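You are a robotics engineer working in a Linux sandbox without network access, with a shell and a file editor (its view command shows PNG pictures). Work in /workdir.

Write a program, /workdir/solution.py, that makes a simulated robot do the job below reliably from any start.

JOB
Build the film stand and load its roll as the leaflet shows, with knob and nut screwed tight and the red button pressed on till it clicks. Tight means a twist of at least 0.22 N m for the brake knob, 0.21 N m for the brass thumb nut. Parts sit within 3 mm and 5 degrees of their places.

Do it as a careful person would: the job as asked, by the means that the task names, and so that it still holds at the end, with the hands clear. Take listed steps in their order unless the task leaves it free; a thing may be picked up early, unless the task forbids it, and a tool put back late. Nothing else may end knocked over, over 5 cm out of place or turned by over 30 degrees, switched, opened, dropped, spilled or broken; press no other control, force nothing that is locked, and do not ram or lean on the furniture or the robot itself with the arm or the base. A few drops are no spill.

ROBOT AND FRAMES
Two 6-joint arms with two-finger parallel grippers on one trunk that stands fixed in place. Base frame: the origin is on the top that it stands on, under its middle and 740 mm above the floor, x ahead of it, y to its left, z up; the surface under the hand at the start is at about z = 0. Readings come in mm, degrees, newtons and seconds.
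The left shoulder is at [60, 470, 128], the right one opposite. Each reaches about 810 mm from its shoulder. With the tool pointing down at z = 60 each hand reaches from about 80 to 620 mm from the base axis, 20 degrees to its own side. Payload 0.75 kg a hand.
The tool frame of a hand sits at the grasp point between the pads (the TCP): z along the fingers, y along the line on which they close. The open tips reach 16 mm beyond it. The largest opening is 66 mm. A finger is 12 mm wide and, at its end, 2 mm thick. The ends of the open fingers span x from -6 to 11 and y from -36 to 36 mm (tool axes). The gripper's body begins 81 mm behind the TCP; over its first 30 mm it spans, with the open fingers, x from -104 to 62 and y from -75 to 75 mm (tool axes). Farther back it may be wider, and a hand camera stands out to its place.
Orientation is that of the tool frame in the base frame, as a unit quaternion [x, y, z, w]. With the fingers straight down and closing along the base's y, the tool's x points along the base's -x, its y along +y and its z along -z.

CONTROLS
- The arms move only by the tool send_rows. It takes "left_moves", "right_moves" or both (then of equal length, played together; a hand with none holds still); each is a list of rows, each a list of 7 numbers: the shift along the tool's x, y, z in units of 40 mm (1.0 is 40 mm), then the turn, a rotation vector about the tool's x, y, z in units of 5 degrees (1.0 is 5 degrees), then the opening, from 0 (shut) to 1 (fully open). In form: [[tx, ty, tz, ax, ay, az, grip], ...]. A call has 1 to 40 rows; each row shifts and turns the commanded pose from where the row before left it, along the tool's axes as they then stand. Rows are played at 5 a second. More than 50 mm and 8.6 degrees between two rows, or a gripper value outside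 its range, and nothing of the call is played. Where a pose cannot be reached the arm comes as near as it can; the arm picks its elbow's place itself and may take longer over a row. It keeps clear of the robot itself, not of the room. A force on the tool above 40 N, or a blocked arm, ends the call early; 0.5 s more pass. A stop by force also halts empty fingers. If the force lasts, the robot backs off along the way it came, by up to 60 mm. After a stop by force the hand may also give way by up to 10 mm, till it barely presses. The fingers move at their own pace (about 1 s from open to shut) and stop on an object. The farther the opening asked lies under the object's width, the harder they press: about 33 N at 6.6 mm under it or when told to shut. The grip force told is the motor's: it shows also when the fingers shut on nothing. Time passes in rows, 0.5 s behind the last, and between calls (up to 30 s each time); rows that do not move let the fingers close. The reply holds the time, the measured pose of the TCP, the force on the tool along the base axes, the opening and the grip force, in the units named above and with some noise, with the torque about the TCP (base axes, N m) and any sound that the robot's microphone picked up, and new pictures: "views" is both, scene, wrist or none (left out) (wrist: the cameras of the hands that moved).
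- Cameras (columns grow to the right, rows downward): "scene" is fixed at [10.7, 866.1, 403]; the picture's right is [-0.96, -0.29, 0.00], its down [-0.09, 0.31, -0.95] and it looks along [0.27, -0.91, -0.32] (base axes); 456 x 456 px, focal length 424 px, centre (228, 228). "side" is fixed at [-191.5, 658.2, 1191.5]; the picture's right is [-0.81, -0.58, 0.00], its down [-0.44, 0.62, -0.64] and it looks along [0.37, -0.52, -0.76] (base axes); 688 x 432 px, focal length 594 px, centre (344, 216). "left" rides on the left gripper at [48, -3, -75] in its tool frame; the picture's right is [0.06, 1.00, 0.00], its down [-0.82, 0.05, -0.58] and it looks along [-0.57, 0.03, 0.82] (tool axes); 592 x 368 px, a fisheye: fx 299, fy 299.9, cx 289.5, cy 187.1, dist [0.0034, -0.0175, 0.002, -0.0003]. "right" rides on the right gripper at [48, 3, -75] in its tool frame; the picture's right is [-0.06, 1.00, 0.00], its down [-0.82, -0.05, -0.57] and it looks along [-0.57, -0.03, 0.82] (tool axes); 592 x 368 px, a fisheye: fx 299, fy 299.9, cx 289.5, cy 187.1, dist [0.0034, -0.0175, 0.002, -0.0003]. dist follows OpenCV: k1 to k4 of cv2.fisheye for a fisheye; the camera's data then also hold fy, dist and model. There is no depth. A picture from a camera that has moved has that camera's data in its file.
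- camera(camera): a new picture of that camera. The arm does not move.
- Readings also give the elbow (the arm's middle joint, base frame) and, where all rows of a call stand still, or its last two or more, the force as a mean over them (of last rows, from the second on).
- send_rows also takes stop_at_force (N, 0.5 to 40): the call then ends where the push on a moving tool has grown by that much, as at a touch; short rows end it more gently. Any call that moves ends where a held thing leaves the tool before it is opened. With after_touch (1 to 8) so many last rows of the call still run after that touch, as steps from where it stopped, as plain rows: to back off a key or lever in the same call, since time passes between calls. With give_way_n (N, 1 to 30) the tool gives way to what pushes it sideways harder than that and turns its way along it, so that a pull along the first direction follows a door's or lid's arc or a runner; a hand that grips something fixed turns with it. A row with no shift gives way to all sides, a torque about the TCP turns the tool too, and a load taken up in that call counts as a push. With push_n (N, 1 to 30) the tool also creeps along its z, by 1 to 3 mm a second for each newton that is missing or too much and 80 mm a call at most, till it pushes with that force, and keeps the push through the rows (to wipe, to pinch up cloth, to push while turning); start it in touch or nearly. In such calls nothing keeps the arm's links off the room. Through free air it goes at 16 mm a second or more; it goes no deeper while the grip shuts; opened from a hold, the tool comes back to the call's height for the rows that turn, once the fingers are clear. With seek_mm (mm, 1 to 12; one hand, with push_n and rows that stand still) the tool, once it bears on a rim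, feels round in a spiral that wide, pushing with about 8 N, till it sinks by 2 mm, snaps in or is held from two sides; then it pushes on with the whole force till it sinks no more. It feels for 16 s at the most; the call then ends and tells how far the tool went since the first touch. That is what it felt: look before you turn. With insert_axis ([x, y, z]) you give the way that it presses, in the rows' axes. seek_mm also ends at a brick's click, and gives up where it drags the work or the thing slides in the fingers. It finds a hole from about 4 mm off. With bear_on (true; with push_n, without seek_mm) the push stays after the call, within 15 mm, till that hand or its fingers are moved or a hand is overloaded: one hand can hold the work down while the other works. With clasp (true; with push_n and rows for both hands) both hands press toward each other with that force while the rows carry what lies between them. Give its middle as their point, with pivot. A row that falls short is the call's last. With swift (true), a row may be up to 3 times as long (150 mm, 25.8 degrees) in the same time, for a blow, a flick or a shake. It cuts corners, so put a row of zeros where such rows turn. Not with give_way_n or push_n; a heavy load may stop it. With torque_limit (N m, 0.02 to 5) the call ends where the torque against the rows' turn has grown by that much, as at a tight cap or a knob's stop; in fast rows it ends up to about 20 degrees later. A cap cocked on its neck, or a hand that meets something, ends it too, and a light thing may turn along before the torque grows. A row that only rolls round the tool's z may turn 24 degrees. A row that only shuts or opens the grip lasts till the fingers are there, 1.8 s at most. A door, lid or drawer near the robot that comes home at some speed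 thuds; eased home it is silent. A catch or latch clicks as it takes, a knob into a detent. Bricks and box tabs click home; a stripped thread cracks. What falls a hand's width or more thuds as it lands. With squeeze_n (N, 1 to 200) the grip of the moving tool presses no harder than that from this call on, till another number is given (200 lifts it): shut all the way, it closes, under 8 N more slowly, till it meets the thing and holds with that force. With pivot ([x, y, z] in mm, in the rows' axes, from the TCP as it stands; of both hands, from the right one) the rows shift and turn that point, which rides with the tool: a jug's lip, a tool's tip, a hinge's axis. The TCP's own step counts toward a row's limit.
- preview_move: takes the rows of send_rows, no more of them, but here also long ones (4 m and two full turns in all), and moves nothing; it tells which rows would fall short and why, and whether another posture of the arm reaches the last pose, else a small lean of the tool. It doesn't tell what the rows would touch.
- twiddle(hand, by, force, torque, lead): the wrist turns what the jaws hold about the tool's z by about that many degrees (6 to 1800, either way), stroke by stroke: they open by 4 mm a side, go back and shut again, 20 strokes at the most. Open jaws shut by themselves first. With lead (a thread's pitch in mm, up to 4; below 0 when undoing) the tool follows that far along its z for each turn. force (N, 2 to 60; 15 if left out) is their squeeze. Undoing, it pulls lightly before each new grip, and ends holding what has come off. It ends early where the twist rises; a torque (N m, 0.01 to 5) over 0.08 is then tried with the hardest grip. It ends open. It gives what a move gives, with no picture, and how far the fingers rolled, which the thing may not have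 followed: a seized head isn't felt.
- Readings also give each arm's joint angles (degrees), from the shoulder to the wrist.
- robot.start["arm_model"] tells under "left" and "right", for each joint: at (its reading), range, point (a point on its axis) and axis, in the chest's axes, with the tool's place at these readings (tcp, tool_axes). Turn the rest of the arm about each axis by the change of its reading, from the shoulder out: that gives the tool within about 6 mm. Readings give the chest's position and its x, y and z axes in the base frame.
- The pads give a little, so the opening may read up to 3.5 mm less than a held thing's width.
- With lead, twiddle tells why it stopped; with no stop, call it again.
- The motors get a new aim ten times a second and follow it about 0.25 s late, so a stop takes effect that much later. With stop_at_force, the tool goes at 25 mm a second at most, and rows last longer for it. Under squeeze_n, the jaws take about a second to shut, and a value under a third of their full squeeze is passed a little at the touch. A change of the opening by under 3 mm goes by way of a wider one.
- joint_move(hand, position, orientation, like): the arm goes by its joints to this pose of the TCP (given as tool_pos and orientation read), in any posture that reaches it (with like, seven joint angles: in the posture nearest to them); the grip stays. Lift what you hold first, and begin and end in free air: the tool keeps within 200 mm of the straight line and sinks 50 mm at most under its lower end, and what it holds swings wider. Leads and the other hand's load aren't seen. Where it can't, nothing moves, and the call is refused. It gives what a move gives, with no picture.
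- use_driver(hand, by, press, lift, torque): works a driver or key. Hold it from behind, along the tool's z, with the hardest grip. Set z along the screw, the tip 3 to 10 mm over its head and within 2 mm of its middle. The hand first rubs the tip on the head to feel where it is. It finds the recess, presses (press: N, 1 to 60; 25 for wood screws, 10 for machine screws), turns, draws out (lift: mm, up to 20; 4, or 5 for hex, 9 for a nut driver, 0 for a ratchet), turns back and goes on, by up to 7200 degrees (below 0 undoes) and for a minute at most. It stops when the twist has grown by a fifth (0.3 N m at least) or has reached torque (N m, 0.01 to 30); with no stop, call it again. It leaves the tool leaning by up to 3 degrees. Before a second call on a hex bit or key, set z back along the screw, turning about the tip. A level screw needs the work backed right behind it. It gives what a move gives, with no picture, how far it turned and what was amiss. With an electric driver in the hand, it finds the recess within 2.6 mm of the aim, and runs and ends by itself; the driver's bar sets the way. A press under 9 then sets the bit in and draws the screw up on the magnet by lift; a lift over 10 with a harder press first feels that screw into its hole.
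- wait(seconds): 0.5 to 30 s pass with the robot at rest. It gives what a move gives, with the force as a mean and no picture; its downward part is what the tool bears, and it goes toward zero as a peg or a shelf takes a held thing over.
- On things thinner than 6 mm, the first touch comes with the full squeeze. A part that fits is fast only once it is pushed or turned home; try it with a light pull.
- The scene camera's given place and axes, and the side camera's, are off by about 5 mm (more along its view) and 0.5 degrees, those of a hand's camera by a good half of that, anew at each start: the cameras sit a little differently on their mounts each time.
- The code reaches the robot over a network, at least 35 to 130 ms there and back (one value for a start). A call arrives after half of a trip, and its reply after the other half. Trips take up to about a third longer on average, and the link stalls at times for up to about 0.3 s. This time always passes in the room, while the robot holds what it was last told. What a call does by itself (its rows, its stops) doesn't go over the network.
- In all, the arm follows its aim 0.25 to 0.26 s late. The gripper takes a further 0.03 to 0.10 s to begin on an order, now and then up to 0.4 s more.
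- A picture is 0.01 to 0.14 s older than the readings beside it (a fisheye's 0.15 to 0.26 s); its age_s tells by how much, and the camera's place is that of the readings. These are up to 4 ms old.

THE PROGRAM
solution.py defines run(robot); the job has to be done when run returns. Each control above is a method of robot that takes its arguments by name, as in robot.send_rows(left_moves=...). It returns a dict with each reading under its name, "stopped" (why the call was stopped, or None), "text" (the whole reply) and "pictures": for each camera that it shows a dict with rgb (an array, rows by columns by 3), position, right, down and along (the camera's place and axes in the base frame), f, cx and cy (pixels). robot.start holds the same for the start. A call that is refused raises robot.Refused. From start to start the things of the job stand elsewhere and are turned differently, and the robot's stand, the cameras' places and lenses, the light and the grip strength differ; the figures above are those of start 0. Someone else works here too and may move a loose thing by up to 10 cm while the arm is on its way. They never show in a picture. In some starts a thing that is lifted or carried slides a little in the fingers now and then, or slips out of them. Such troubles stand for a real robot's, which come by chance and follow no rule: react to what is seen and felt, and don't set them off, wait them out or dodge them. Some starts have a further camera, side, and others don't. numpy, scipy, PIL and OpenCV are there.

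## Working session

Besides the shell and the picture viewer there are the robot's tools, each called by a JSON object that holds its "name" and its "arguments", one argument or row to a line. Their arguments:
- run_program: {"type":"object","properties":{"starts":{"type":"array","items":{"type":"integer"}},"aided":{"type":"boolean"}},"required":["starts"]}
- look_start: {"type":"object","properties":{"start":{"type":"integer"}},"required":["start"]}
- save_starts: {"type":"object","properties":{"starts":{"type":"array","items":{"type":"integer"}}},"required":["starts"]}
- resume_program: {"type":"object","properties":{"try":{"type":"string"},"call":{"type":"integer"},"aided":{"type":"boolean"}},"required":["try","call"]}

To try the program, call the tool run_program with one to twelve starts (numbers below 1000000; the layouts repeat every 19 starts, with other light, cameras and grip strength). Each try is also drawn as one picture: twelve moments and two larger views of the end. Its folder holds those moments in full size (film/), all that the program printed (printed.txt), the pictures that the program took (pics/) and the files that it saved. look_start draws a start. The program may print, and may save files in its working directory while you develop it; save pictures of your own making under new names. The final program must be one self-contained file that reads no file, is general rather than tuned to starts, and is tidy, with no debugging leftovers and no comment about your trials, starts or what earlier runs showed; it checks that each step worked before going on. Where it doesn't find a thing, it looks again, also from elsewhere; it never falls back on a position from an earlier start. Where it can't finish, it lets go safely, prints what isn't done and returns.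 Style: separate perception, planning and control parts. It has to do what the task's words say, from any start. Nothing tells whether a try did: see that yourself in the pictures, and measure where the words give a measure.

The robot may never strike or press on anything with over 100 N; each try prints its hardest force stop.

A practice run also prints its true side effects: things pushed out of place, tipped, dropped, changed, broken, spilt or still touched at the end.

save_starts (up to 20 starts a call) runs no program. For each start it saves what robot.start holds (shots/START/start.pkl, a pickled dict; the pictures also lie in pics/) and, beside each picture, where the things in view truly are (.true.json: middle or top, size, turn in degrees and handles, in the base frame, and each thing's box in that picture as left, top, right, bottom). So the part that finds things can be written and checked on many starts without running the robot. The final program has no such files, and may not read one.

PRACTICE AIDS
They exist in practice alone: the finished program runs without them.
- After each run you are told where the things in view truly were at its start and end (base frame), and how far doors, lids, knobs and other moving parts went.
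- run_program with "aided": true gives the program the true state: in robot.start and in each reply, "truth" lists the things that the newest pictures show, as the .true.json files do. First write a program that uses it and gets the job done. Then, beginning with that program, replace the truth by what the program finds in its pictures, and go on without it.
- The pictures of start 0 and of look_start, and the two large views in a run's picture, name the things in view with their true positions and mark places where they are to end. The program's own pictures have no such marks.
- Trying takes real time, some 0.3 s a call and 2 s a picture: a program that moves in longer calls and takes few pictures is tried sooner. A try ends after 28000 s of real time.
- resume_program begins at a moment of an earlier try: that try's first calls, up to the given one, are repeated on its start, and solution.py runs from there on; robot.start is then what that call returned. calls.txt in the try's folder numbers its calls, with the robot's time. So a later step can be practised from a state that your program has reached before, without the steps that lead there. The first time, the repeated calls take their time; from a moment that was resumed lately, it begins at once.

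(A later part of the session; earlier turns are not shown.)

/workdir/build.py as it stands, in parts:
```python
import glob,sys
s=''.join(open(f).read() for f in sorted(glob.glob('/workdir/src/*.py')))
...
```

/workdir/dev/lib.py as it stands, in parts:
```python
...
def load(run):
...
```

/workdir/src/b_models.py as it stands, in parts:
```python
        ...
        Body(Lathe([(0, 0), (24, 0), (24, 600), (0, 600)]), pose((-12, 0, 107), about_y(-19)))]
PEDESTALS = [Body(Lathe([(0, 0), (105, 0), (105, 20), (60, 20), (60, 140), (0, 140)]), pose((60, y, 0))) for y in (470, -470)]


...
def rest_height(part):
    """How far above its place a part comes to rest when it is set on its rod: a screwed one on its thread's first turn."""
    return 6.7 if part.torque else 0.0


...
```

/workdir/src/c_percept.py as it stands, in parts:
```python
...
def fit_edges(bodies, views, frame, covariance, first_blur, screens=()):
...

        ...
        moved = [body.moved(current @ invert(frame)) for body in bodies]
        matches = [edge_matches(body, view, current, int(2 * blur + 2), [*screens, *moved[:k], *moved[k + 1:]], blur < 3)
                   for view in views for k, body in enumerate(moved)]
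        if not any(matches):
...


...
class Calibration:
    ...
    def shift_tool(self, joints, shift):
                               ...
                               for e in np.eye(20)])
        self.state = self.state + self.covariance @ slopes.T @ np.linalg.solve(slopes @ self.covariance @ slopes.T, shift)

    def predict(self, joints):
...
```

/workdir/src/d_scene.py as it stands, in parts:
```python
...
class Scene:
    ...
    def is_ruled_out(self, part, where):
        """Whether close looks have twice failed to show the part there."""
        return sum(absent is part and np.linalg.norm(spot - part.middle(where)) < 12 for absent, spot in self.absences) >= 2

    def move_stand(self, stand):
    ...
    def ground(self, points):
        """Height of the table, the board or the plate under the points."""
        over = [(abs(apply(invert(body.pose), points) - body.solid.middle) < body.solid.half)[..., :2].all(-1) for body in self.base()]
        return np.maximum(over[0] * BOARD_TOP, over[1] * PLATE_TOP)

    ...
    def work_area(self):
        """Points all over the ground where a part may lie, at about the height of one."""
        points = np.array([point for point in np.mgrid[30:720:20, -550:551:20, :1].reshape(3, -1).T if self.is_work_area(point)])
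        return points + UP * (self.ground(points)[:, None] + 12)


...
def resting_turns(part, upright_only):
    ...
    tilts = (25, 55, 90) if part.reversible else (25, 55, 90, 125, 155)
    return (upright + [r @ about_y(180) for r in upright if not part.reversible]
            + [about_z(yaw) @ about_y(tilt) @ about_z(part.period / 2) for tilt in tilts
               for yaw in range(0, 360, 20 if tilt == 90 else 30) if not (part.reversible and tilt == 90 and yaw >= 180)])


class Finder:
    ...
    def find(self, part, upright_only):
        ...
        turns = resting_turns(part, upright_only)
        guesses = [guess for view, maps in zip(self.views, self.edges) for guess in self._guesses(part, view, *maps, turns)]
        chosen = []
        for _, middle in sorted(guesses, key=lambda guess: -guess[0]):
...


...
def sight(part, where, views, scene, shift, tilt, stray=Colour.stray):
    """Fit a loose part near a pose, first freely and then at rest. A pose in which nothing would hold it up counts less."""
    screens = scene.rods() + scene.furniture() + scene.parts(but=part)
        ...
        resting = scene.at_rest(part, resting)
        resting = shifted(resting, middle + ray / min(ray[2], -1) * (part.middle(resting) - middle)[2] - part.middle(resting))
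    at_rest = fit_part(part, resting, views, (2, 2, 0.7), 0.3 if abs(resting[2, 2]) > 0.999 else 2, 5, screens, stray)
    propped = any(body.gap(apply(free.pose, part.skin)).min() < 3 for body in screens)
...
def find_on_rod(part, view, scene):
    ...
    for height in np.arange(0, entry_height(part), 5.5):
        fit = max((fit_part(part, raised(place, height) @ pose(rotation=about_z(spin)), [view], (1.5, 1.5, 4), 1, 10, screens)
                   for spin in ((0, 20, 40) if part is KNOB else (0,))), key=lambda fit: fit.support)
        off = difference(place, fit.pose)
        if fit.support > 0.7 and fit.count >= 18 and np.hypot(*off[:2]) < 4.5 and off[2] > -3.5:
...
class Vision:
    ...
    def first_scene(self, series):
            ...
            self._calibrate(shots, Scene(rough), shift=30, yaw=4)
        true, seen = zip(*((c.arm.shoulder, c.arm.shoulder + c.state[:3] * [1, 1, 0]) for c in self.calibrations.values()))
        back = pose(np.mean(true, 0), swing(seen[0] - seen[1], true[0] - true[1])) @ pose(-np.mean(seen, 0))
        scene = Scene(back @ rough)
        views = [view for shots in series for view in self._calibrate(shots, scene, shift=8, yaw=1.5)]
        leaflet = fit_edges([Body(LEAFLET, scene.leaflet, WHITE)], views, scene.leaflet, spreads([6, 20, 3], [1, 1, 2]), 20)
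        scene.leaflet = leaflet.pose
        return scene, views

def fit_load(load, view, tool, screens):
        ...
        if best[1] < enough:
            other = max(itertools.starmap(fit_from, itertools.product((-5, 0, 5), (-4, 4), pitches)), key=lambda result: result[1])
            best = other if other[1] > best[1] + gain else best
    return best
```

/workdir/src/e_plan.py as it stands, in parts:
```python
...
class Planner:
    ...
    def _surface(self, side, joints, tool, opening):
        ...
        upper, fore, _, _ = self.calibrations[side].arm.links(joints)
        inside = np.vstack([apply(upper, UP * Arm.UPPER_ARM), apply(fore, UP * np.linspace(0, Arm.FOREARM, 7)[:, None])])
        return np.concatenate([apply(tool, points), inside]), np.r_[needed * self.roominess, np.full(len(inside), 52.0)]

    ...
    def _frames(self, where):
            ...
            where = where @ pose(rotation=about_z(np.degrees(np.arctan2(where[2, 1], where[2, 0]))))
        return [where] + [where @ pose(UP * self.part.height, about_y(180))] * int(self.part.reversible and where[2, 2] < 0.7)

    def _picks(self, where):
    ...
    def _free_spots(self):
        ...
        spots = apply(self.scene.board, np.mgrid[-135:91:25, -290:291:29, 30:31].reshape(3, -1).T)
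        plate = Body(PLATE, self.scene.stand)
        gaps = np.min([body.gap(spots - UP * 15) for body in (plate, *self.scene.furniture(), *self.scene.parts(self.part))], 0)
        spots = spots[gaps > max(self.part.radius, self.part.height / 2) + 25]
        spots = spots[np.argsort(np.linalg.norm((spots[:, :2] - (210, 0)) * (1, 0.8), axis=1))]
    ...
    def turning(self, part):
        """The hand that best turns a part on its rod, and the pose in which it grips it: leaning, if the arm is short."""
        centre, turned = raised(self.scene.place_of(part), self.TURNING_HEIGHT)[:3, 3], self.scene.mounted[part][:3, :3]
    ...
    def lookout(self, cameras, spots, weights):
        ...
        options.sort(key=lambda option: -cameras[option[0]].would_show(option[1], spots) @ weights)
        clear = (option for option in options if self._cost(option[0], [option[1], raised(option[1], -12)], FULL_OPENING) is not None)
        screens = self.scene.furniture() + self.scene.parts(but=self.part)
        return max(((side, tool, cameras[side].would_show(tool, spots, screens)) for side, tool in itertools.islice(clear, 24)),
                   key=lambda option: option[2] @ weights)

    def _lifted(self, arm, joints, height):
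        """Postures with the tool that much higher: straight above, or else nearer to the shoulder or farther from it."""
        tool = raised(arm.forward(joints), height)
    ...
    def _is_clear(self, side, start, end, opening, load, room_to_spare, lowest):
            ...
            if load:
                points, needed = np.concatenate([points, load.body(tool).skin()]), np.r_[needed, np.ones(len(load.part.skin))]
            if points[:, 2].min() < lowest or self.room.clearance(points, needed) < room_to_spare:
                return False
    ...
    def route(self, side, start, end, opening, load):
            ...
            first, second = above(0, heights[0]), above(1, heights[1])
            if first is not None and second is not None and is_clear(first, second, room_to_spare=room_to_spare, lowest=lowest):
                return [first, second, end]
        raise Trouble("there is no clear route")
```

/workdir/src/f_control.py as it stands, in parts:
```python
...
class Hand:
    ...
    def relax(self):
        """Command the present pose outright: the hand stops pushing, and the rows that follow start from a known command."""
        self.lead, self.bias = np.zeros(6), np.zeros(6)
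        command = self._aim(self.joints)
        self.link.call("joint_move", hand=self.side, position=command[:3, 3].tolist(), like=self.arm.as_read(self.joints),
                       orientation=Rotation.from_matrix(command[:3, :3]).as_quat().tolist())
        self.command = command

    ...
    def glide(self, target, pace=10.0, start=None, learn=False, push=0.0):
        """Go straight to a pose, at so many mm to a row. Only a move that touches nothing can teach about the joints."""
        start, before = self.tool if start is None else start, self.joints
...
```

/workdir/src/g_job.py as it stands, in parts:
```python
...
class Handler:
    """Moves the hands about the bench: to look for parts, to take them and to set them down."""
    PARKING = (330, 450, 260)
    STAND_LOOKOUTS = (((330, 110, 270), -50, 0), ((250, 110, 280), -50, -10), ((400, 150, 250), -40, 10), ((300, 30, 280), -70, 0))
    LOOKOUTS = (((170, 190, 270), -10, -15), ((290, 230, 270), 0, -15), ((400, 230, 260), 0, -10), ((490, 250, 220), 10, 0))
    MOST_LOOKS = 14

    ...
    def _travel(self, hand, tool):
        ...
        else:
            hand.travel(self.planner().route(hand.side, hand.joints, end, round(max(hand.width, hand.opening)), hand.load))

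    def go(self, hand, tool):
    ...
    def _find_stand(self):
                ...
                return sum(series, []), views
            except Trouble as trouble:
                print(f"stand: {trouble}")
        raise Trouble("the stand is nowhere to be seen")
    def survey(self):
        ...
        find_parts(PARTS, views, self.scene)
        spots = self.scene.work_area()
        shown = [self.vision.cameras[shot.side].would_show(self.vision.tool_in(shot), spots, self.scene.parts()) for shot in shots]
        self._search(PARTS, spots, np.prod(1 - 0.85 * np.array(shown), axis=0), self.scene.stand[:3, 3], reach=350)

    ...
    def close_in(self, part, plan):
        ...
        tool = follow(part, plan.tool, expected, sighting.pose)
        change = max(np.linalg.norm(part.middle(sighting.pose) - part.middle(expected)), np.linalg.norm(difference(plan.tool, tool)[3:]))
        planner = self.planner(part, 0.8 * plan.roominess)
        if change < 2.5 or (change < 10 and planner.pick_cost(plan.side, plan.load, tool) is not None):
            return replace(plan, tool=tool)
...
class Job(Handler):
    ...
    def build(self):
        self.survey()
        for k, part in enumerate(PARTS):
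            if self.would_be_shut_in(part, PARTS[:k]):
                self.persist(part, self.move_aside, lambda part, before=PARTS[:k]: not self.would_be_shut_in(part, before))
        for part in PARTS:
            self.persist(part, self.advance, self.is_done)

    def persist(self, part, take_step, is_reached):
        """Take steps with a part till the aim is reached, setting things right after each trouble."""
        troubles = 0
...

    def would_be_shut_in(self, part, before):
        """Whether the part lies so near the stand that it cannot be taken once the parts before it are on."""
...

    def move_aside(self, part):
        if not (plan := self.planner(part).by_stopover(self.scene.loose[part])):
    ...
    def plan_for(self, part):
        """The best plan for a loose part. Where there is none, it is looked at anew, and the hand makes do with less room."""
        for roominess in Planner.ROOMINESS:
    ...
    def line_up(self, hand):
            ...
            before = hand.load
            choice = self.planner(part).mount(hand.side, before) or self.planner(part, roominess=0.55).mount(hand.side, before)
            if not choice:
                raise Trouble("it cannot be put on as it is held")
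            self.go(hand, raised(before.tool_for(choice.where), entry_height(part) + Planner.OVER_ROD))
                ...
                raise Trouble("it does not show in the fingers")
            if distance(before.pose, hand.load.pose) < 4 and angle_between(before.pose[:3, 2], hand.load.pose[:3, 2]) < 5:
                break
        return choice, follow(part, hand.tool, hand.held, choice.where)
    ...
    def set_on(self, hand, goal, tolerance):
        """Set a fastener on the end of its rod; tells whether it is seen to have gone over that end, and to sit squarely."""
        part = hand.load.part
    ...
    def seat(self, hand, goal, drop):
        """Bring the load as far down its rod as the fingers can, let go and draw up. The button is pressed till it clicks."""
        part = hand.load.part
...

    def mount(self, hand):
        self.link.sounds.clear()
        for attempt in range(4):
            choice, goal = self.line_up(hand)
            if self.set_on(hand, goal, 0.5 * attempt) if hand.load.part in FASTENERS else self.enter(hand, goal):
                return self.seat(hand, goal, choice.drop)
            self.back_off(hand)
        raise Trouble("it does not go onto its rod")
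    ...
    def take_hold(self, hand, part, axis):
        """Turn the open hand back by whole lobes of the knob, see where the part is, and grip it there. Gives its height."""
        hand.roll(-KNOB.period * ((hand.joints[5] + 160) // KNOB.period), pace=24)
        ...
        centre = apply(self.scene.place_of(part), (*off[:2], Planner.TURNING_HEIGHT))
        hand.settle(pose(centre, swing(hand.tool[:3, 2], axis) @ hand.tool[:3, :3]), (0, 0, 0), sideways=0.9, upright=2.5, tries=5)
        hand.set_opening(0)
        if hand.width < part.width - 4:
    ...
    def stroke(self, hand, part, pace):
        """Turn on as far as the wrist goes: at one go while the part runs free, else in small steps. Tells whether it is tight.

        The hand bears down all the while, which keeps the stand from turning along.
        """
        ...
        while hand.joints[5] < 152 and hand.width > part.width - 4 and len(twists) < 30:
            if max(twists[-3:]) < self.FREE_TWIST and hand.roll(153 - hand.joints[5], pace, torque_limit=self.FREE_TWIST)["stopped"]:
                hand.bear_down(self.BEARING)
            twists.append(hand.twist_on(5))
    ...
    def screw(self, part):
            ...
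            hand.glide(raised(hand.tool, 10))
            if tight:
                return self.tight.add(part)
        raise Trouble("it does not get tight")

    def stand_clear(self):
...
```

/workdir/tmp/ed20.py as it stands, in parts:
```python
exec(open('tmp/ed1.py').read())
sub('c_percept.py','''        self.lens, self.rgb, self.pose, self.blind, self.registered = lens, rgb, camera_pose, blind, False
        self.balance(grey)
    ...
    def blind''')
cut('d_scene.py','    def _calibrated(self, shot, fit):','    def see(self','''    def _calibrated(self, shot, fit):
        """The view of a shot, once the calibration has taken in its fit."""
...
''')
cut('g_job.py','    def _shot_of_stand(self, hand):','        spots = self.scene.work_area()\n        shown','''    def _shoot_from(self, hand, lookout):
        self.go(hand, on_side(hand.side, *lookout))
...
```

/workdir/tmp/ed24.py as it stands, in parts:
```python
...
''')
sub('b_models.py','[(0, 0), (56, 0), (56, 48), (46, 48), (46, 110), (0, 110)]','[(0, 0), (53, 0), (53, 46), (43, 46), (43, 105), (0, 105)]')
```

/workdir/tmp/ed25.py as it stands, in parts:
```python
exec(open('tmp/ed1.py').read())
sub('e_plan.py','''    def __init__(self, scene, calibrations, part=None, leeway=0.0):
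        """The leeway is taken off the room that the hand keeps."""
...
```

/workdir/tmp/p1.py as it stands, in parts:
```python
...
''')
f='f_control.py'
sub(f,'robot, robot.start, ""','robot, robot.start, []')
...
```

```bash
cd /workdir && cp -r src bak/src_6 && cat > tmp/ed21.py <<'E'
exec(open('tmp/ed1.py').read())
B,C,D,P,F,G='b_models.py','c_percept.py','d_scene.py','e_plan.py','f_control.py','g_job.py'
sub(B,'''(0, 140)]), pose((60, y, 0))) for y in (470, -470)]''','''(0, 140)]), pose((60, y, 0)))
             for y in (470, -470)]''')
sub(B,'''comes to rest when it is set on its rod: a screwed one on its thread's first turn."""''','''rests when it is set on its rod: a screwed one on its thread's first turn."""''')
sub(C,'''        matches = [edge_matches(body, view, current, int(2 * blur + 2), [*screens, *moved[:k], *moved[k + 1:]], blur < 3)
''','''        reach, inner_edges = int(2 * blur + 2), blur < 3
        matches = [edge_matches(body, view, current, reach, [*screens, *moved[:k], *moved[k + 1:]], inner_edges)
''')
sub(C,'''        self.state = self.state + self.covariance @ slopes.T @ np.linalg.solve(slopes @ self.covariance @ slopes.T, shift)
''','''        gain = self.covariance @ slopes.T @ np.linalg.inv(slopes @ self.covariance @ slopes.T)
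        self.state = self.state + gain @ shift
''')
sub(D,'''        return sum(absent is part and np.linalg.norm(spot - part.middle(where)) < 12 for absent, spot in self.absences) >= 2
''','''        middle = part.middle(where)
        return sum(absent is part and np.linalg.norm(spot - middle) < 12 for absent, spot in self.absences) >= 2
''')
sub(D,'''[..., :2].all(-1) for body in self.base()]''','''[..., :2].all(-1)
                for body in self.base()]''')
sub(D,'''        points = np.array([point for point in np.mgrid[30:720:20, -550:551:20, :1].reshape(3, -1).T if self.is_work_area(point)])
''','''        grid = np.mgrid[30:720:20, -550:551:20, :1].reshape(3, -1).T
        points = np.array([point for point in grid if self.is_work_area(point)])
''')
sub(D,'''    return (upright + [r @ about_y(180) for r in upright if not part.reversible]
            + [about_z(yaw) @ about_y(tilt) @ about_z(part.period / 2) for tilt in tilts
               for yaw in range(0, 360, 20 if tilt == 90 else 30) if not (part.reversible and tilt == 90 and yaw >= 180)])
''','''    upside_down = [] if part.reversible else [rotation @ about_y(180) for rotation in upright]
    lying_yaws = range(0, 180 if part.reversible else 360, 20)
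    return upright + upside_down + [about_z(yaw) @ about_y(tilt) @ about_z(part.period / 2) for tilt in tilts
                                    for yaw in (lying_yaws if tilt == 90 else range(0, 360, 30))]
''')
sub(D,'''zip(self.views, self.edges) for guess in self._guesses(part, view, *maps, turns)]''','''zip(self.views, self.edges)
                   for guess in self._guesses(part, view, *maps, turns)]''')
sub(D,'''first freely and then at rest. A pose in which nothing would hold it up counts less."""''','''first freely and then at rest. A pose that nothing holds up counts less."""''')
sub(D,'''        resting = shifted(resting, middle + ray / min(ray[2], -1) * (part.middle(resting) - middle)[2] - part.middle(resting))
''','''        off = part.middle(resting) - middle
        resting = shifted(resting, ray / min(ray[2], -1) * off[2] - off)
''')
sub(D,'''        fit = max((fit_part(part, raised(place, height) @ pose(rotation=about_z(spin)), [view], (1.5, 1.5, 4), 1, 10, screens)
                   for spin in ((0, 20, 40) if part is KNOB else (0,))), key=lambda fit: fit.support)
''','''        starts = [place @ pose(UP * height, about_z(spin)) for spin in ((0, 20, 40) if part is KNOB else (0,))]
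        fit = max((fit_part(part, start, [view], (1.5, 1.5, 4), 1, 10, screens) for start in starts),
                  key=lambda fit: fit.support)
''')
sub(D,'''        true, seen = zip(*((c.arm.shoulder, c.arm.shoulder + c.state[:3] * [1, 1, 0]) for c in self.calibrations.values()))
''','''        true = np.array([self.arms[side].shoulder for side in HANDS])
        seen = true + [self.calibrations[side].state[:3] * [1, 1, 0] for side in HANDS]
''')
sub(D,'''        leaflet = fit_edges([Body(LEAFLET, scene.leaflet, WHITE)], views, scene.leaflet, spreads([6, 20, 3], [1, 1, 2]), 20)
        scene.leaflet = leaflet.pose
''','''        leaflet = Body(LEAFLET, scene.leaflet, WHITE)
        scene.leaflet = fit_edges([leaflet], views, leaflet.pose, spreads([6, 20, 3], [1, 1, 2]), 20).pose
''')
sub(D,'''            other = max(itertools.starmap(fit_from, itertools.product((-5, 0, 5), (-4, 4), pitches)), key=lambda result: result[1])
''','''            fits = itertools.starmap(fit_from, itertools.product((-5, 0, 5), (-4, 4), pitches))
            other = max(fits, key=lambda result: result[1])
''')
sub(P,'''        inside = np.vstack([apply(upper, UP * Arm.UPPER_ARM), apply(fore, UP * np.linspace(0, Arm.FOREARM, 7)[:, None])])
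''','''        forearm = apply(fore, UP * np.linspace(0, Arm.FOREARM, 7)[:, None])
        inside = np.vstack([apply(upper, UP * Arm.UPPER_ARM), forearm])
''')
sub(P,'''        return [where] + [where @ pose(UP * self.part.height, about_y(180))] * int(self.part.reversible and where[2, 2] < 0.7)
''','''        if self.part.reversible and where[2, 2] < 0.7:
            return [where, where @ pose(UP * self.part.height, about_y(180))]
        return [where]
''')
sub(P,'''        plate = Body(PLATE, self.scene.stand)
        gaps = np.min([body.gap(spots - UP * 15) for body in (plate, *self.scene.furniture(), *self.scene.parts(self.part))], 0)
''','''        bodies = [Body(PLATE, self.scene.stand), *self.scene.furniture(), *self.scene.parts(but=self.part)]
        gaps = np.min([body.gap(spots - UP * 15) for body in bodies], 0)
''')
sub(P,'''and the pose in which it grips it: leaning, if the arm is short."""''','''and its pose for gripping it: leaning, if the arm is short."""''')
sub(P,'''        clear = (option for option in options if self._cost(option[0], [option[1], raised(option[1], -12)], FULL_OPENING) is not None)
        screens = self.scene.furniture() + self.scene.parts(but=self.part)
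        return max(((side, tool, cameras[side].would_show(tool, spots, screens)) for side, tool in itertools.islice(clear, 24)),
                   key=lambda option: option[2] @ weights)
''','''        clear = ((side, tool) for side, tool in options
                 if self._cost(side, [tool, raised(tool, -12)], FULL_OPENING) is not None)
        screens = self.scene.furniture() + self.scene.parts(but=self.part)
        rated = [(side, tool, cameras[side].would_show(tool, spots, screens))
                 for side, tool in itertools.islice(clear, 24)]
        return max(rated, key=lambda option: option[2] @ weights)
''')
sub(P,'''straight above, or else nearer to the shoulder or farther from it."""''','''straight above, or nearer to the shoulder or farther from it."""''')
sub(P,'''                points, needed = np.concatenate([points, load.body(tool).skin()]), np.r_[needed, np.ones(len(load.part.skin))]
''','''                skin = load.body(tool).skin()
                points, needed = np.concatenate([points, skin]), np.r_[needed, np.ones(len(skin))]
''')
sub(P,'''            if first is not None and second is not None and is_clear(first, second, room_to_spare=room_to_spare, lowest=lowest):
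''','''            if first is None or second is None:
                continue
            if is_clear(first, second, room_to_spare=room_to_spare, lowest=lowest):
''')
sub(F,'''the hand stops pushing, and the rows that follow start from a known command."""''','''the hand stops pushing, and the next rows start from a known command."""''')
sub(F,'''position=command[:3, 3].tolist(), like=self.arm.as_read(self.joints),
                       orientation=Rotation.from_matrix(command[:3, :3]).as_quat().tolist())''','''position=command[:3, 3].tolist(),
                       orientation=Rotation.from_matrix(command[:3, :3]).as_quat().tolist(),
                       like=self.arm.as_read(self.joints))''')
sub(F,'''Only a move that touches nothing can teach about the joints."""''','''Only a move that touches nothing is fit to learn from."""''')
sub(G,'''((250, 110, 280), -50, -10), ((400, 150, 250), -40, 10), ((300, 30, 280), -70, 0))''','''((250, 110, 280), -50, -10),
                      ((400, 150, 250), -40, 10), ((300, 30, 280), -70, 0))''')
sub(G,'''((290, 230, 270), 0, -15), ((400, 230, 260), 0, -10), ((490, 250, 220), 10, 0))''','''((290, 230, 270), 0, -15),
                ((400, 230, 260), 0, -10), ((490, 250, 220), 10, 0))''')
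sub(G,'''    PARKING = (330, 450, 260)
''','''    # Positions of the left hand, and its yaw and pitch at the lookouts. The right hand's are mirrored.
    PARKING = (330, 450, 260)
''')
sub(G,'''            hand.travel(self.planner().route(hand.side, hand.joints, end, round(max(hand.width, hand.opening)), hand.load))
''','''            opening = round(max(hand.width, hand.opening))
            hand.travel(self.planner().route(hand.side, hand.joints, end, opening, hand.load))
''')
sub(G,'''spots, self.scene.parts()) for shot in shots]''','''spots, self.scene.parts())
                 for shot in shots]''')
sub(G,'''        spots = self.scene.work_area()
        self._search([part], spots, np.ones(len(spots)), self.scene.last_seen.get(part, self.scene.stand[:3, 3]), reach=80)
''','''        """Look for a part that is lost, beginning where it was last seen."""
        spots, centre = self.scene.work_area(), self.scene.last_seen.get(part, self.scene.stand[:3, 3])
        self._search([part], spots, np.ones(len(spots)), centre, reach=80)
''')
sub(G,'''        change = max(np.linalg.norm(part.middle(sighting.pose) - part.middle(expected)), np.linalg.norm(difference(plan.tool, tool)[3:]))
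''','''        change = max(np.linalg.norm(part.middle(sighting.pose) - part.middle(expected)),
                     np.linalg.norm(difference(plan.tool, tool)[3:]))
''')
sub(G,'''        for k, part in enumerate(PARTS):
            if self.would_be_shut_in(part, PARTS[:k]):
                self.persist(part, self.move_aside, lambda part, before=PARTS[:k]: not self.would_be_shut_in(part, before))
        for part in PARTS:
''','''        for part in PARTS:
            if not self.stays_in_reach(part):
                self.persist(part, self.move_aside, self.stays_in_reach)
        for part in PARTS:
''')
cut(G,'    def would_be_shut_in(','    def move_aside','''    def stays_in_reach(self, part):
        """False if the part lies so near the stand that it can be taken now, but not once those before it are on."""
        where = self.scene.loose.get(part)
        if where is None or distance(where, self.scene.stand) > 160:
            return True
        later = Planner(self.scene.with_mounted(PARTS[:PARTS.index(part)]), self.vision.calibrations, part)
        return later.can_take(where) or not self.planner(part).can_take(where)

''')
sub(G,'''"""The best plan for a loose part. Where there is none, it is looked at anew, and the hand makes do with less room."""''','''"""The best plan for a loose part. Failing one, it is looked at anew, and the hand makes do with less room."""''')
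sub(G,'''            choice = self.planner(part).mount(hand.side, before) or self.planner(part, roominess=0.55).mount(hand.side, before)
            if not choice:
''','''            choices = (self.planner(part, roominess).mount(hand.side, before) for roominess in Planner.ROOMINESS[:2])
            if not (choice := next(filter(None, choices), None)):
''')
sub(G,'''            if distance(before.pose, hand.load.pose) < 4 and angle_between(before.pose[:3, 2], hand.load.pose[:3, 2]) < 5:
''','''            after = hand.load
            if distance(before.pose, after.pose) < 4 and angle_between(before.pose[:3, 2], after.pose[:3, 2]) < 5:
''')
sub(G,'''tells whether it is seen to have gone over that end, and to sit squarely."""''','''tells whether it is seen to sit squarely over that end."""''')
sub(G,'''"""Bring the load as far down its rod as the fingers can, let go and draw up. The button is pressed till it clicks."""''','''"""Bring the load as far down as the fingers can, let go and draw up. The button is pressed till it clicks."""''')
sub(G,'''"""Turn the open hand back by whole lobes of the knob, see where the part is, and grip it there. Gives its height."""''','''"""Turn the open hand back by whole lobes of the knob, and grip the part where it is seen. Gives its height."""''')
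sub(G,'''        hand.settle(pose(centre, swing(hand.tool[:3, 2], axis) @ hand.tool[:3, :3]), (0, 0, 0), sideways=0.9, upright=2.5, tries=5)
''','''        tool = pose(centre, swing(hand.tool[:3, 2], axis) @ hand.tool[:3, :3])
        hand.settle(tool, (0, 0, 0), sideways=0.9, upright=2.5, tries=5)
''')
sub(G,'''"""Turn on as far as the wrist goes: at one go while the part runs free, else in small steps. Tells whether it is tight.

        The hand bears down all the while, which keeps the stand from turning along.''','''"""Turn on as far as the wrist goes, and tell whether the part is tight.

        It is turned at one go while it runs free, else in small steps. The hand bears down all the while,
        which keeps the stand from turning along.''')
sub(G,'''            if max(twists[-3:]) < self.FREE_TWIST and hand.roll(153 - hand.joints[5], pace, torque_limit=self.FREE_TWIST)["stopped"]:
''','''            runs_free = max(twists[-3:]) < self.FREE_TWIST
            if runs_free and hand.roll(153 - hand.joints[5], pace, torque_limit=self.FREE_TWIST)["stopped"]:
''')
sub(G,'''    except Trouble as trouble:
        print(f"Stopped: {trouble}. Not done:"''','''    except Exception as trouble:  # Whatever ends the job, the hands let go safely.
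        print(f"Stopped: {trouble}. Not done:"''')
sub(G,'''            if tight:
                return self.tight.add(part)
''','''            if tight:
                self.tight.add(part)
                return
''')
sub(G,'''            if self.set_on(hand, goal, 0.5 * attempt) if hand.load.part in FASTENERS else self.enter(hand, goal):
                return self.seat(hand, goal, choice.drop)
''','''            is_on = self.set_on(hand, goal, 0.5 * attempt) if hand.load.part in FASTENERS else self.enter(hand, goal)
            if is_on:
                self.seat(hand, goal, choice.drop)
                return
''')
sub(G,'''    def mount(self, hand):
''','''    def mount(self, hand):
        """Put the load on its rod."""
''')
E
python3 tmp/ed21.py && awk 'length>120{print FILENAME":"FNR":"length": "$0}' src/*.py; python3 build.py; python3 -m pyflakes solution.py 2>&1 | head; python3 -m pycodestyle --max-line-length=120 solution.py 2>&1 | head -3; diff <(cd bak/src_6; cat *.py) <(cat src/*.py) | grep -c '^[<>]'
```

```text
2303 lines
python3.13: No module named pyflakes
python3.13: No module named pycodestyle
164
```

```bash
cd /workdir && python3 build.py dev/none.py
```

```text
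2386 lines
```

{"name": "run_program", "arguments": {
  "starts": [24,27,28,29,30,31,32,33,34,35,36,37],
  "aided": true
}}

```text
start 24: the program ran to its end; ended at 968 s after 558 calls; force stops 0; side effects: none; picture: runs/030_start24/film.png
truly, at the start (base frame, mm): brake disc middle [353.0, 235.0, 16.0], turned 178.0 degrees; lower core plug middle [230.0, 267.0, 24.0], turned -29.0 degrees; bundling film roll middle [216.0, -283.0, 52.0], turned 156.0 degrees; upper core plug middle [510.0, -261.0, 13.0], turned -139.0 degrees; collar middle [325.0, -326.0, 20.0], turned -118.0 degrees; guide roller middle [410.0, 356.0, 44.0], turned 24.0 degrees; bridge bar middle [204.0, 83.0, 17.0], turned -23.0 degrees; brake knob middle [387.0, 137.0, 23.0], turned -72.0 degrees; brass thumb nut middle [243.0, -212.0, 20.0], turned 165.0 degrees; film catch button middle [209.0, -60.0, 21.0], turned -167.0 degrees; film stand base middle [353.0, 0.0, 82.0], turned -90.0 degrees; film stand board middle [333.0, 0.0, 13.0], turned -90.0 degrees; film stand leaflet middle [598.0, 17.0, 133.0], turned -89.0 degrees
truly, at the end (base frame, mm): brake disc middle [353.0, 40.0, 30.0], turned 177.0 degrees; lower core plug middle [353.0, 40.0, 45.0], turned -22.0 degrees; bundling film roll middle [353.0, 40.0, 82.0], turned 126.0 degrees; upper core plug middle [353.0, 40.0, 119.0], turned -136.0 degrees; collar middle [353.0, -39.0, 34.0], turned -86.0 degrees; guide roller middle [353.0, -39.0, 86.0], turned -50.0 degrees; bridge bar middle [352.0, 0.0, 137.0], turned -90.0 degrees; brake knob middle [353.0, 40.0, 153.0], turned -175.0 degrees; brass thumb nut middle [353.0, -40.0, 150.0], turned 166.0 degrees; film catch button middle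 [313.0, -75.0, 61.0], turned 148.0 degrees
The film stand is built and loaded.

start 27: the program ran to its end; ended at 1024 s after 558 calls; force stops 0; side effects: none; picture: runs/030_start27/film.png
truly, at the start (base frame, mm): brake disc middle [155.0, -91.0, 4.0], turned 92.0 degrees; lower core plug middle [377.0, 369.0, 12.0], turned -96.0 degrees; bundling film roll middle [238.0, -175.0, 52.0], turned -71.0 degrees; upper core plug middle [285.0, -272.0, 25.0], turned 106.0 degrees; collar middle [141.0, -191.0, 8.0], turned 2.0 degrees; guide roller middle [377.0, 166.0, 56.0], turned -64.0 degrees; bridge bar middle [171.0, 157.0, 14.0], turned 117.0 degrees; brake knob middle [193.0, 293.0, 23.0], turned -34.0 degrees; brass thumb nut middle [172.0, 15.0, 10.0], turned 165.0 degrees; film catch button middle [442.0, -31.0, 21.0], turned -61.0 degrees; film stand base middle [353.0, 0.0, 82.0], turned -90.0 degrees; film stand board middle [333.0, 0.0, 13.0], turned -90.0 degrees; film stand leaflet middle [593.0, 0.0, 133.0], turned -90.0 degrees
truly, at the end (base frame, mm): brake disc middle [353.0, 40.0, 30.0], turned 74.0 degrees; lower core plug middle [352.0, 40.0, 45.0], turned 166.0 degrees; bundling film roll middle [352.0, 39.0, 82.0], turned -85.0 degrees; upper core plug middle [352.0, 40.0, 119.0], turned 76.0 degrees; collar middle [352.0, -40.0, 34.0], turned 45.0 degrees; guide roller middle [352.0, -39.0, 86.0], turned -64.0 degrees; bridge bar middle [352.0, 0.0, 137.0], turned 90.0 degrees; brake knob middle [353.0, 40.0, 153.0], turned 166.0 degrees; brass thumb nut middle [353.0, -40.0, 150.0], turned -135.0 degrees; film catch button middle [313.0, -75.0, 61.0], turned -106.0 degrees; folded teal t-shirt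 middle [220.0, 770.0, 31.0], turned -89.0 degrees; folded teal t-shirt middle [223.0, 774.0, 10.0], turned -91.0 degrees
The film stand is built and loaded.

start 28: the program ran to its end; ended at 990 s after 531 calls; force stops 1, the hardest at 55 N; side effects: none; picture: runs/030_start28/film.png
truly, at the start (base frame, mm): brake disc middle [220.0, 46.0, 16.0], turned -71.0 degrees; lower core plug middle [247.0, 342.0, 20.0], turned -128.0 degrees; bundling film roll middle [448.0, -247.0, 52.0], turned -77.0 degrees; upper core plug middle [361.0, -319.0, 25.0], turned 22.0 degrees; collar middle [442.0, -36.0, 20.0], turned 154.0 degrees; guide roller middle [141.0, 83.0, 44.0], turned 99.0 degrees; bridge bar middle [186.0, -98.0, 17.0], turned -17.0 degrees; brake knob middle [223.0, 244.0, 23.0], turned 99.0 degrees; brass thumb nut middle [205.0, -321.0, 20.0], turned -109.0 degrees; film catch button middle [273.0, 158.0, 21.0], turned -17.0 degrees; folded teal t-shirt middle [220.0, 770.0, 31.0], turned -89.0 degrees
truly, at the end (base frame, mm): brake disc middle [353.0, 40.0, 30.0], turned -44.0 degrees; lower core plug middle [353.0, 40.0, 45.0], turned -103.0 degrees; bundling film roll middle [353.0, 40.0, 82.0], turned -61.0 degrees; upper core plug middle [353.0, 40.0, 119.0], turned 9.0 degrees; collar middle [352.0, -39.0, 34.0], turned 127.0 degrees; guide roller middle [353.0, -40.0, 86.0], turned 69.0 degrees; bridge bar middle [352.0, 1.0, 137.0], turned -90.0 degrees; brake knob middle [353.0, 40.0, 153.0], turned 3.0 degrees; brass thumb nut middle [353.0, -40.0, 150.0], turned -88.0 degrees; film catch button middle [313.0, -75.0, 61.0], turned -77.0 degrees; folded teal t-shirt middle [220.0, 770.0, 31.0],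 turned -89.0 degrees; folded teal t-shirt middle [223.0, 774.0, 10.0], turned -91.0 degrees
brake disc: the fingers did not close on it
lower core plug: stopped in row 9 (left hand): the force on the tool passed its limit at 55 N (the readings are from after the stop); the commanded pose is now the measured one
The film stand is built and loaded.

start 29: the program ran to its end; ended at 1036 s after 580 calls; force stops 0; side effects: none; picture: runs/030_start29/film.png
truly, at the start (base frame, mm): brake disc middle [226.0, -82.0, 16.0], turned -36.0 degrees; lower core plug middle [173.0, 94.0, 21.0], turned 50.0 degrees; bundling film roll middle [515.0, -295.0, 46.0], turned -103.0 degrees; upper core plug middle [160.0, -238.0, 13.0], turned -164.0 degrees; collar middle [308.0, -273.0, 20.0], turned -19.0 degrees; guide roller middle [458.0, -64.0, 56.0], turned -30.0 degrees; bridge bar middle [218.0, -342.0, 13.0], turned -170.0 degrees; brake knob middle [369.0, 351.0, 14.0], turned 121.0 degrees; brass thumb nut middle [320.0, -133.0, 20.0], turned 97.0 degrees; film catch button middle [356.0, 239.0, 21.0], turned -13.0 degrees; folded teal t-shirt middle [220.0, 770.0, 31.0], turned -89.0 degrees; folded teal t-shirt middle [223.0, 774.0, 10.0], turned -91.0 degrees
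truly, at the end (base frame, mm): brake disc middle [353.0, 40.0, 30.0], turned -15.0 degrees; lower core plug middle [353.0, 40.0, 45.0], turned 165.0 degrees; bundling film roll middle [353.0, 40.0, 82.0], turned -42.0 degrees; upper core plug middle [352.0, 40.0, 119.0], turned 135.0 degrees; collar middle [352.0, -40.0, 34.0], turned -7.0 degrees; guide roller middle [353.0, -39.0, 86.0], turned -29.0 degrees; bridge bar middle [352.0, 0.0, 137.0], turned 90.0 degrees; brake knob middle [353.0, 40.0, 153.0], turned 30.0 degrees; brass thumb nut middle [353.0, -40.0, 150.0], turned 48.0 degrees; film catch button middle [313.0, -75.0, 61.0], turned -163.0 degrees; folded teal t-shirt middle [220.0, 770.0, 31.0], turned -89.0 degrees; folded teal t-shirt middle [223.0, 774.0, 10.0], turned -91.0 degrees
brass thumb nut: the fingers did not close on it
The film stand is built and loaded.

start 30: the program ran to its end; ended at 930 s after 499 calls; force stops 0; side effects: none; picture: runs/030_start30/film.png
truly, at the start (base frame, mm): brake disc middle [104.0, 85.0, 4.0], turned 53.0 degrees; lower core plug middle [155.0, 305.0, 24.0], turned 82.0 degrees; bundling film roll middle [283.0, -403.0, 28.0], turned -8.0 degrees; upper core plug middle [159.0, -288.0, 25.0], turned -138.0 degrees; collar middle [410.0, -198.0, 20.0], turned 25.0 degrees; guide roller middle [396.0, 51.0, 56.0], turned 24.0 degrees; bridge bar middle [123.0, -100.0, 14.0], turned 109.0 degrees; brake knob middle [255.0, 297.0, 23.0], turned -56.0 degrees; brass thumb nut middle [357.0, -132.0, 20.0], turned -109.0 degrees; film catch button middle [217.0, 185.0, 21.0], turned -109.0 degrees; film stand base middle [303.0, 0.0, 82.0], turned -90.0 degrees; film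 stand board middle [283.0, 0.0, 13.0], turned -90.0 degrees; film stand leaflet middle [545.0, 18.0, 133.0], turned -90.0 degrees
truly, at the end (base frame, mm): brake disc middle [303.0, 41.0, 30.0], turned -20.0 degrees; lower core plug middle [303.0, 41.0, 45.0], turned 96.0 degrees; bundling film roll middle [304.0, 41.0, 82.0], turned -146.0 degrees; upper core plug middle [303.0, 41.0, 119.0], turned 149.0 degrees; collar middle [302.0, -40.0, 34.0], turned -8.0 degrees; guide roller middle [302.0, -40.0, 86.0], turned 69.0 degrees; bridge bar middle [303.0, 1.0, 137.0], turned 89.0 degrees; brake knob middle [303.0, 40.0, 153.0], turned -66.0 degrees; brass thumb nut middle [303.0, -40.0, 150.0], turned 0.0 degrees; film catch button middle [263.0, -75.0, 61.0], turned -169.0 degrees; folded teal t-shirt middle [170.0, 770.0, 31.0], turned -89.0 degrees; folded teal t-shirt middle [173.0, 774.0, 10.0], turned -91.0 degrees
The film stand is built and loaded.

start 31: the program ran to its end; ended at 994 s after 525 calls; force stops 0; side effects: none; picture: runs/030_start31/film.png
truly, at the start (base frame, mm): brake disc middle [522.0, 327.0, 16.0], turned 121.0 degrees; lower core plug middle [478.0, 241.0, 24.0], turned 127.0 degrees; bundling film roll middle [489.0, -194.0, 52.0], turned 111.0 degrees; upper core plug middle [275.0, -149.0, 25.0], turned -20.0 degrees; collar middle [289.0, -326.0, 20.0], turned 97.0 degrees; guide roller middle [168.0, 27.0, 14.0], turned 88.0 degrees; bridge bar middle [137.0, -49.0, 5.0], turned 9.0 degrees; brake knob middle [351.0, 309.0, 23.0], turned 152.0 degrees; brass thumb nut middle [386.0, -329.0, 20.0], turned 65.0 degrees; film catch button middle [269.0, 296.0, 21.0], turned -62.0 degrees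; film stand base middle [403.0, 0.0, 82.0], turned -90.0 degrees; film stand board middle [383.0, 0.0, 13.0], turned -90.0 degrees; film stand leaflet middle [647.0, 0.0, 133.0], turned -90.0 degrees
truly, at the end (base frame, mm): brake disc middle [402.0, 40.0, 30.0], turned 12.0 degrees; lower core plug middle [403.0, 40.0, 45.0], turned 115.0 degrees; bundling film roll middle [403.0, 40.0, 82.0], turned 145.0 degrees; upper core plug middle [403.0, 40.0, 119.0], turned 14.0 degrees; collar middle [403.0, -39.0, 34.0], turned 162.0 degrees; guide roller middle [403.0, -39.0, 86.0], turned -74.0 degrees; bridge bar middle [402.0, 1.0, 137.0], turned 90.0 degrees; brake knob middle [403.0, 40.0, 153.0], turned 18.0 degrees; brass thumb nut middle [403.0, -40.0, 150.0], turned 52.0 degrees; film catch button middle [363.0, -75.0, 61.0], turned 147.0 degrees; folded teal t-shirt middle [270.0, 770.0, 31.0], turned -89.0 degrees; folded teal t-shirt middle [273.0, 774.0, 10.0], turned -91.0 degrees
film roll: it has slipped out of the fingers
The film stand is built and loaded.

start 32: the program ran to its end; ended at 1085 s after 458 calls; force stops 0; side effects: none; picture: runs/030_start32/film.png
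truly, at the start (base frame, mm): brake disc middle [151.0, -109.0, 4.0], turned -15.0 degrees; lower core plug middle [369.0, 169.0, 24.0], turned 53.0 degrees; bundling film roll middle [201.0, -273.0, 40.0], turned -99.0 degrees; upper core plug middle [249.0, -358.0, 13.0], turned -177.0 degrees; collar middle [307.0, -207.0, 20.0], turned 108.0 degrees; guide roller middle [622.0, 386.0, 14.0], turned -6.0 degrees; bridge bar middle [255.0, 160.0, 17.0], turned -19.0 degrees; brake knob middle [218.0, 213.0, 18.0], turned -78.0 degrees; brass thumb nut middle [490.0, -188.0, 20.0], turned -1.0 degrees; film catch button middle [489.0, -81.0, 21.0], turned -16.0 degrees; film stand base middle [403.0, 0.0, 82.0], turned -90.0 degrees; film stand board middle [383.0, 0.0, 13.0], turned -90.0 degrees; film stand leaflet middle [646.0, -13.0, 133.0], turned -90.0 degrees
truly, at the end (base frame, mm): brake disc middle [403.0, 40.0, 30.0], turned 12.0 degrees; lower core plug middle [404.0, 40.0, 45.0], turned 39.0 degrees; bundling film roll middle [404.0, 40.0, 82.0], turned 22.0 degrees; upper core plug middle [403.0, 40.0, 119.0], turned -74.0 degrees; collar middle [403.0, -40.0, 34.0], turned 120.0 degrees; guide roller middle [403.0, -40.0, 86.0], turned -175.0 degrees; bridge bar middle [403.0, 0.0, 137.0], turned -90.0 degrees; brake knob middle [218.0, 213.0, 18.0], turned -77.0 degrees; brass thumb nut middle [490.0, -188.0, 20.0], turned -1.0 degrees; film catch button middle [489.0, -81.0, 21.0], turned -16.0 degrees; folded teal t-shirt middle [270.0, 770.0, 31.0], turned -89.0 degrees; folded teal t-shirt middle [273.0, 774.0, 10.0], turned -91.0 degrees
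bridge bar: it does not show on its rod
bridge bar: it is not where it seemed to be
bridge bar: it is not where it seemed to be
bridge bar: it is not where it seemed to be
bridge bar: it is not where it seemed to be
bridge bar: it is not where it seemed to be
bridge bar: there is no way to take it
bridge bar: there is no way to take it
bridge bar: there is no way to take it
bridge bar: it is not where it seemed to be
Stopped: no way on was found with the bridge bar. Not done: bridge bar, brake knob, brass thumb nut, red button

start 33: the program ran to its end; ended at 996 s after 563 calls; force stops 0; side effects: none; picture: runs/030_start33/film.png
truly, at the start (base frame, mm): brake disc middle [159.0, -8.0, 4.0], turned 79.0 degrees; lower core plug middle [161.0, 205.0, 18.0], turned 14.0 degrees; bundling film roll middle [320.0, -279.0, 52.0], turned 125.0 degrees; upper core plug middle [164.0, -121.0, 13.0], turned -63.0 degrees; collar middle [285.0, -349.0, 8.0], turned 90.0 degrees; guide roller middle [302.0, -155.0, 56.0], turned 74.0 degrees; bridge bar middle [157.0, 94.0, 13.0], turned -160.0 degrees; brake knob middle [207.0, 297.0, 23.0], turned 59.0 degrees; brass thumb nut middle [418.0, -146.0, 20.0], turned -45.0 degrees; film catch button middle [447.0, 197.0, 21.0], turned -118.0 degrees; film stand base middle [353.0, 0.0, 82.0], turned -90.0 degrees; film stand board middle [333.0, 0.0, 13.0], turned -90.0 degrees; film stand leaflet middle [597.0, 33.0, 133.0], turned -90.0 degrees
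truly, at the end (base frame, mm): brake disc middle [353.0, 40.0, 30.0], turned 34.0 degrees; lower core plug middle [353.0, 41.0, 45.0], turned 134.0 degrees; bundling film roll middle [353.0, 41.0, 82.0], turned -172.0 degrees; upper core plug middle [353.0, 40.0, 119.0], turned -47.0 degrees; collar middle [353.0, -40.0, 34.0], turned 60.0 degrees; guide roller middle [353.0, -40.0, 86.0], turned 136.0 degrees; bridge bar middle [353.0, -1.0, 137.0], turned -90.0 degrees; brake knob middle [353.0, 40.0, 153.0], turned 73.0 degrees; brass thumb nut middle [353.0, -40.0, 150.0], turned -45.0 degrees; film catch button middle [313.0, -75.0, 61.0], turned -134.0 degrees; folded teal t-shirt middle [220.0, 770.0, 31.0], turned -89.0 degrees; folded teal t-shirt middle [223.0, 774.0, 10.0], turned -91.0 degrees
The film stand is built and loaded.

start 34: the program ran to its end; ended at 957 s after 515 calls; force stops 0; side effects: none; picture: runs/030_start34/film.png
truly, at the start (base frame, mm): brake disc middle [425.0, 346.0, 11.0], turned 51.0 degrees; lower core plug middle [151.0, 121.0, 12.0], turned 142.0 degrees; bundling film roll middle [364.0, -358.0, 46.0], turned 121.0 degrees; upper core plug middle [222.0, -199.0, 25.0], turned 13.0 degrees; collar middle [187.0, -280.0, 20.0], turned -175.0 degrees; guide roller middle [429.0, 203.0, 56.0], turned -151.0 degrees; bridge bar middle [184.0, -91.0, 17.0], turned 36.0 degrees; brake knob middle [262.0, 243.0, 23.0], turned -38.0 degrees; brass thumb nut middle [448.0, -116.0, 20.0], turned 152.0 degrees; film catch button middle [186.0, -22.0, 21.0], turned -4.0 degrees; film stand base middle [353.0, 0.0, 82.0], turned -90.0 degrees; film stand board middle [333.0, 0.0, 13.0], turned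 -90.0 degrees; film stand leaflet middle [595.0, 12.0, 133.0], turned -90.0 degrees
truly, at the end (base frame, mm): brake disc middle [353.0, 40.0, 30.0], turned -105.0 degrees; lower core plug middle [353.0, 40.0, 45.0], turned 160.0 degrees; bundling film roll middle [353.0, 40.0, 82.0], turned -89.0 degrees; upper core plug middle [352.0, 40.0, 119.0], turned -31.0 degrees; collar middle [353.0, -39.0, 34.0], turned 144.0 degrees; guide roller middle [353.0, -39.0, 86.0], turned -151.0 degrees; bridge bar middle [352.0, 1.0, 137.0], turned 90.0 degrees; brake knob middle [353.0, 41.0, 153.0], turned 168.0 degrees; brass thumb nut middle [353.0, -39.0, 150.0], turned 138.0 degrees; film catch button middle [313.0, -74.0, 61.0], turned -34.0 degrees
The film stand is built and loaded.

start 35: the program ran to its end; ended at 980 s after 547 calls; force stops 0; side effects: none; picture: runs/030_start35/film.png
truly, at the start (base frame, mm): brake disc middle [139.0, -53.0, 4.0], turned 105.0 degrees; lower core plug middle [138.0, 132.0, 12.0], turned -86.0 degrees; bundling film roll middle [458.0, -274.0, 52.0], turned 131.0 degrees; upper core plug middle [339.0, -302.0, 25.0], turned -178.0 degrees; collar middle [170.0, -330.0, 8.0], turned -177.0 degrees; guide roller middle [457.0, -24.0, 56.0], turned 83.0 degrees; bridge bar middle [250.0, 283.0, 17.0], turned -87.0 degrees; brake knob middle [316.0, 268.0, 23.0], turned 46.0 degrees; brass thumb nut middle [344.0, -150.0, 20.0], turned -109.0 degrees; film catch button middle [408.0, 354.0, 9.0], turned -166.0 degrees; film stand base middle [353.0, 0.0, 82.0], turned -90.0 degrees; film stand board middle [333.0, 0.0, 13.0], turned -90.0 degrees; film stand leaflet middle [593.0, 0.0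, 133.0], turned -90.0 degrees
truly, at the end (base frame, mm): brake disc middle [353.0, 40.0, 30.0], turned 151.0 degrees; lower core plug middle [353.0, 40.0, 45.0], turned -59.0 degrees; bundling film roll middle [353.0, 40.0, 82.0], turned 144.0 degrees; upper core plug middle [352.0, 40.0, 119.0], turned 166.0 degrees; collar middle [352.0, -40.0, 34.0], turned 92.0 degrees; guide roller middle [353.0, -40.0, 86.0], turned 67.0 degrees; bridge bar middle [353.0, -1.0, 137.0], turned -90.0 degrees; brake knob middle [353.0, 40.0, 153.0], turned -1.0 degrees; brass thumb nut middle [353.0, -40.0, 150.0], turned -61.0 degrees; film catch button middle [312.0, -75.0, 61.0], turned 89.0 degrees; folded teal t-shirt middle [220.0, 770.0, 31.0], turned -89.0 degrees; folded teal t-shirt middle [223.0, 774.0, 10.0], turned -91.0 degrees
The film stand is built and loaded.

start 36: the program ran to its end; ended at 1094 s after 594 calls; force stops 0; side effects: none; picture: runs/030_start36/film.png
truly, at the start (base frame, mm): brake disc middle [547.0, 254.0, 11.0], turned 9.0 degrees; lower core plug middle [410.0, 252.0, 24.0], turned 178.0 degrees; bundling film roll middle [465.0, -172.0, 52.0], turned 73.0 degrees; upper core plug middle [550.0, -268.0, 18.0], turned -66.0 degrees; collar middle [446.0, -245.0, 20.0], turned 101.0 degrees; guide roller middle [327.0, 190.0, 56.0], turned 6.0 degrees; bridge bar middle [382.0, -211.0, 17.0], turned 84.0 degrees; brake knob middle [286.0, 99.0, 23.0], turned 149.0 degrees; brass thumb nut middle [486.0, -346.0, 8.0], turned -167.0 degrees; film catch button middle [244.0, 274.0, 21.0], turned -152.0 degrees; film stand base middle [403.0, 0.0, 82.0], turned -90.0 degrees; film stand board middle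 [383.0, 0.0, 13.0], turned -90.0 degrees; film stand leaflet middle [643.0, 0.0, 133.0], turned -90.0 degrees
truly, at the end (base frame, mm): brake disc middle [403.0, 41.0, 30.0], turned 3.0 degrees; lower core plug middle [403.0, 41.0, 45.0], turned -178.0 degrees; bundling film roll middle [403.0, 41.0, 82.0], turned -32.0 degrees; upper core plug middle [403.0, 41.0, 119.0], turned -17.0 degrees; collar middle [403.0, -39.0, 34.0], turned 98.0 degrees; guide roller middle [403.0, -38.0, 86.0], turned -53.0 degrees; bridge bar middle [403.0, 1.0, 137.0], turned -90.0 degrees; brake knob middle [403.0, 41.0, 153.0], turned 62.0 degrees; brass thumb nut middle [403.0, -39.0, 150.0], turned 145.0 degrees; film catch button middle [363.0, -74.0, 61.0], turned 59.0 degrees; folded teal t-shirt middle [270.0, 770.0, 31.0], turned -89.0 degrees; folded teal t-shirt middle [273.0, 774.0, 10.0], turned -91.0 degrees
bridge bar: the fingers did not close on it
The film stand is built and loaded.

start 37: the program ran to its end; ended at 1122 s after 598 calls; force stops 0; side effects: none; picture: runs/030_start37/film.png
truly, at the start (base frame, mm): brake disc middle [276.0, 337.0, 13.0], turned -22.0 degrees; lower core plug middle [520.0, 317.0, 24.0], turned 172.0 degrees; bundling film roll middle [430.0, -145.0, 52.0], turned 87.0 degrees; upper core plug middle [378.0, -346.0, 18.0], turned -113.0 degrees; collar middle [194.0, -73.0, 8.0], turned 164.0 degrees; guide roller middle [511.0, -155.0, 56.0], turned 41.0 degrees; bridge bar middle [260.0, 83.0, 17.0], turned 75.0 degrees; brake knob middle [372.0, 349.0, 18.0], turned -52.0 degrees; brass thumb nut middle [240.0, -176.0, 20.0], turned 175.0 degrees; film catch button middle [254.0,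 180.0, 21.0], turned -110.0 degrees; film stand base middle [403.0, 0.0, 82.0], turned -90.0 degrees; film stand board middle [383.0, 0.0, 13.0], turned -90.0 degrees; film stand leaflet middle [643.0, 0.0, 133.0], turned -90.0 degrees
truly, at the end (base frame, mm): brake disc middle [403.0, 41.0, 30.0], turned -150.0 degrees; lower core plug middle [403.0, 40.0, 45.0], turned 173.0 degrees; bundling film roll middle [403.0, 41.0, 82.0], turned 103.0 degrees; upper core plug middle [403.0, 41.0, 119.0], turned 38.0 degrees; collar middle [405.0, -39.0, 34.0], turned 148.0 degrees; guide roller middle [405.0, -39.0, 86.0], turned 54.0 degrees; bridge bar middle [403.0, 2.0, 137.0], turned 90.0 degrees; brake knob middle [403.0, 41.0, 153.0], turned 83.0 degrees; brass thumb nut middle [404.0, -39.0, 150.0], turned 139.0 degrees; film catch button middle [365.0, -75.0, 61.0], turned -100.0 degrees; folded teal t-shirt middle [270.0, 770.0, 31.0], turned -89.0 degrees; folded teal t-shirt middle [273.0, 774.0, 10.0], turned -91.0 degrees
The film stand is built and loaded.
```

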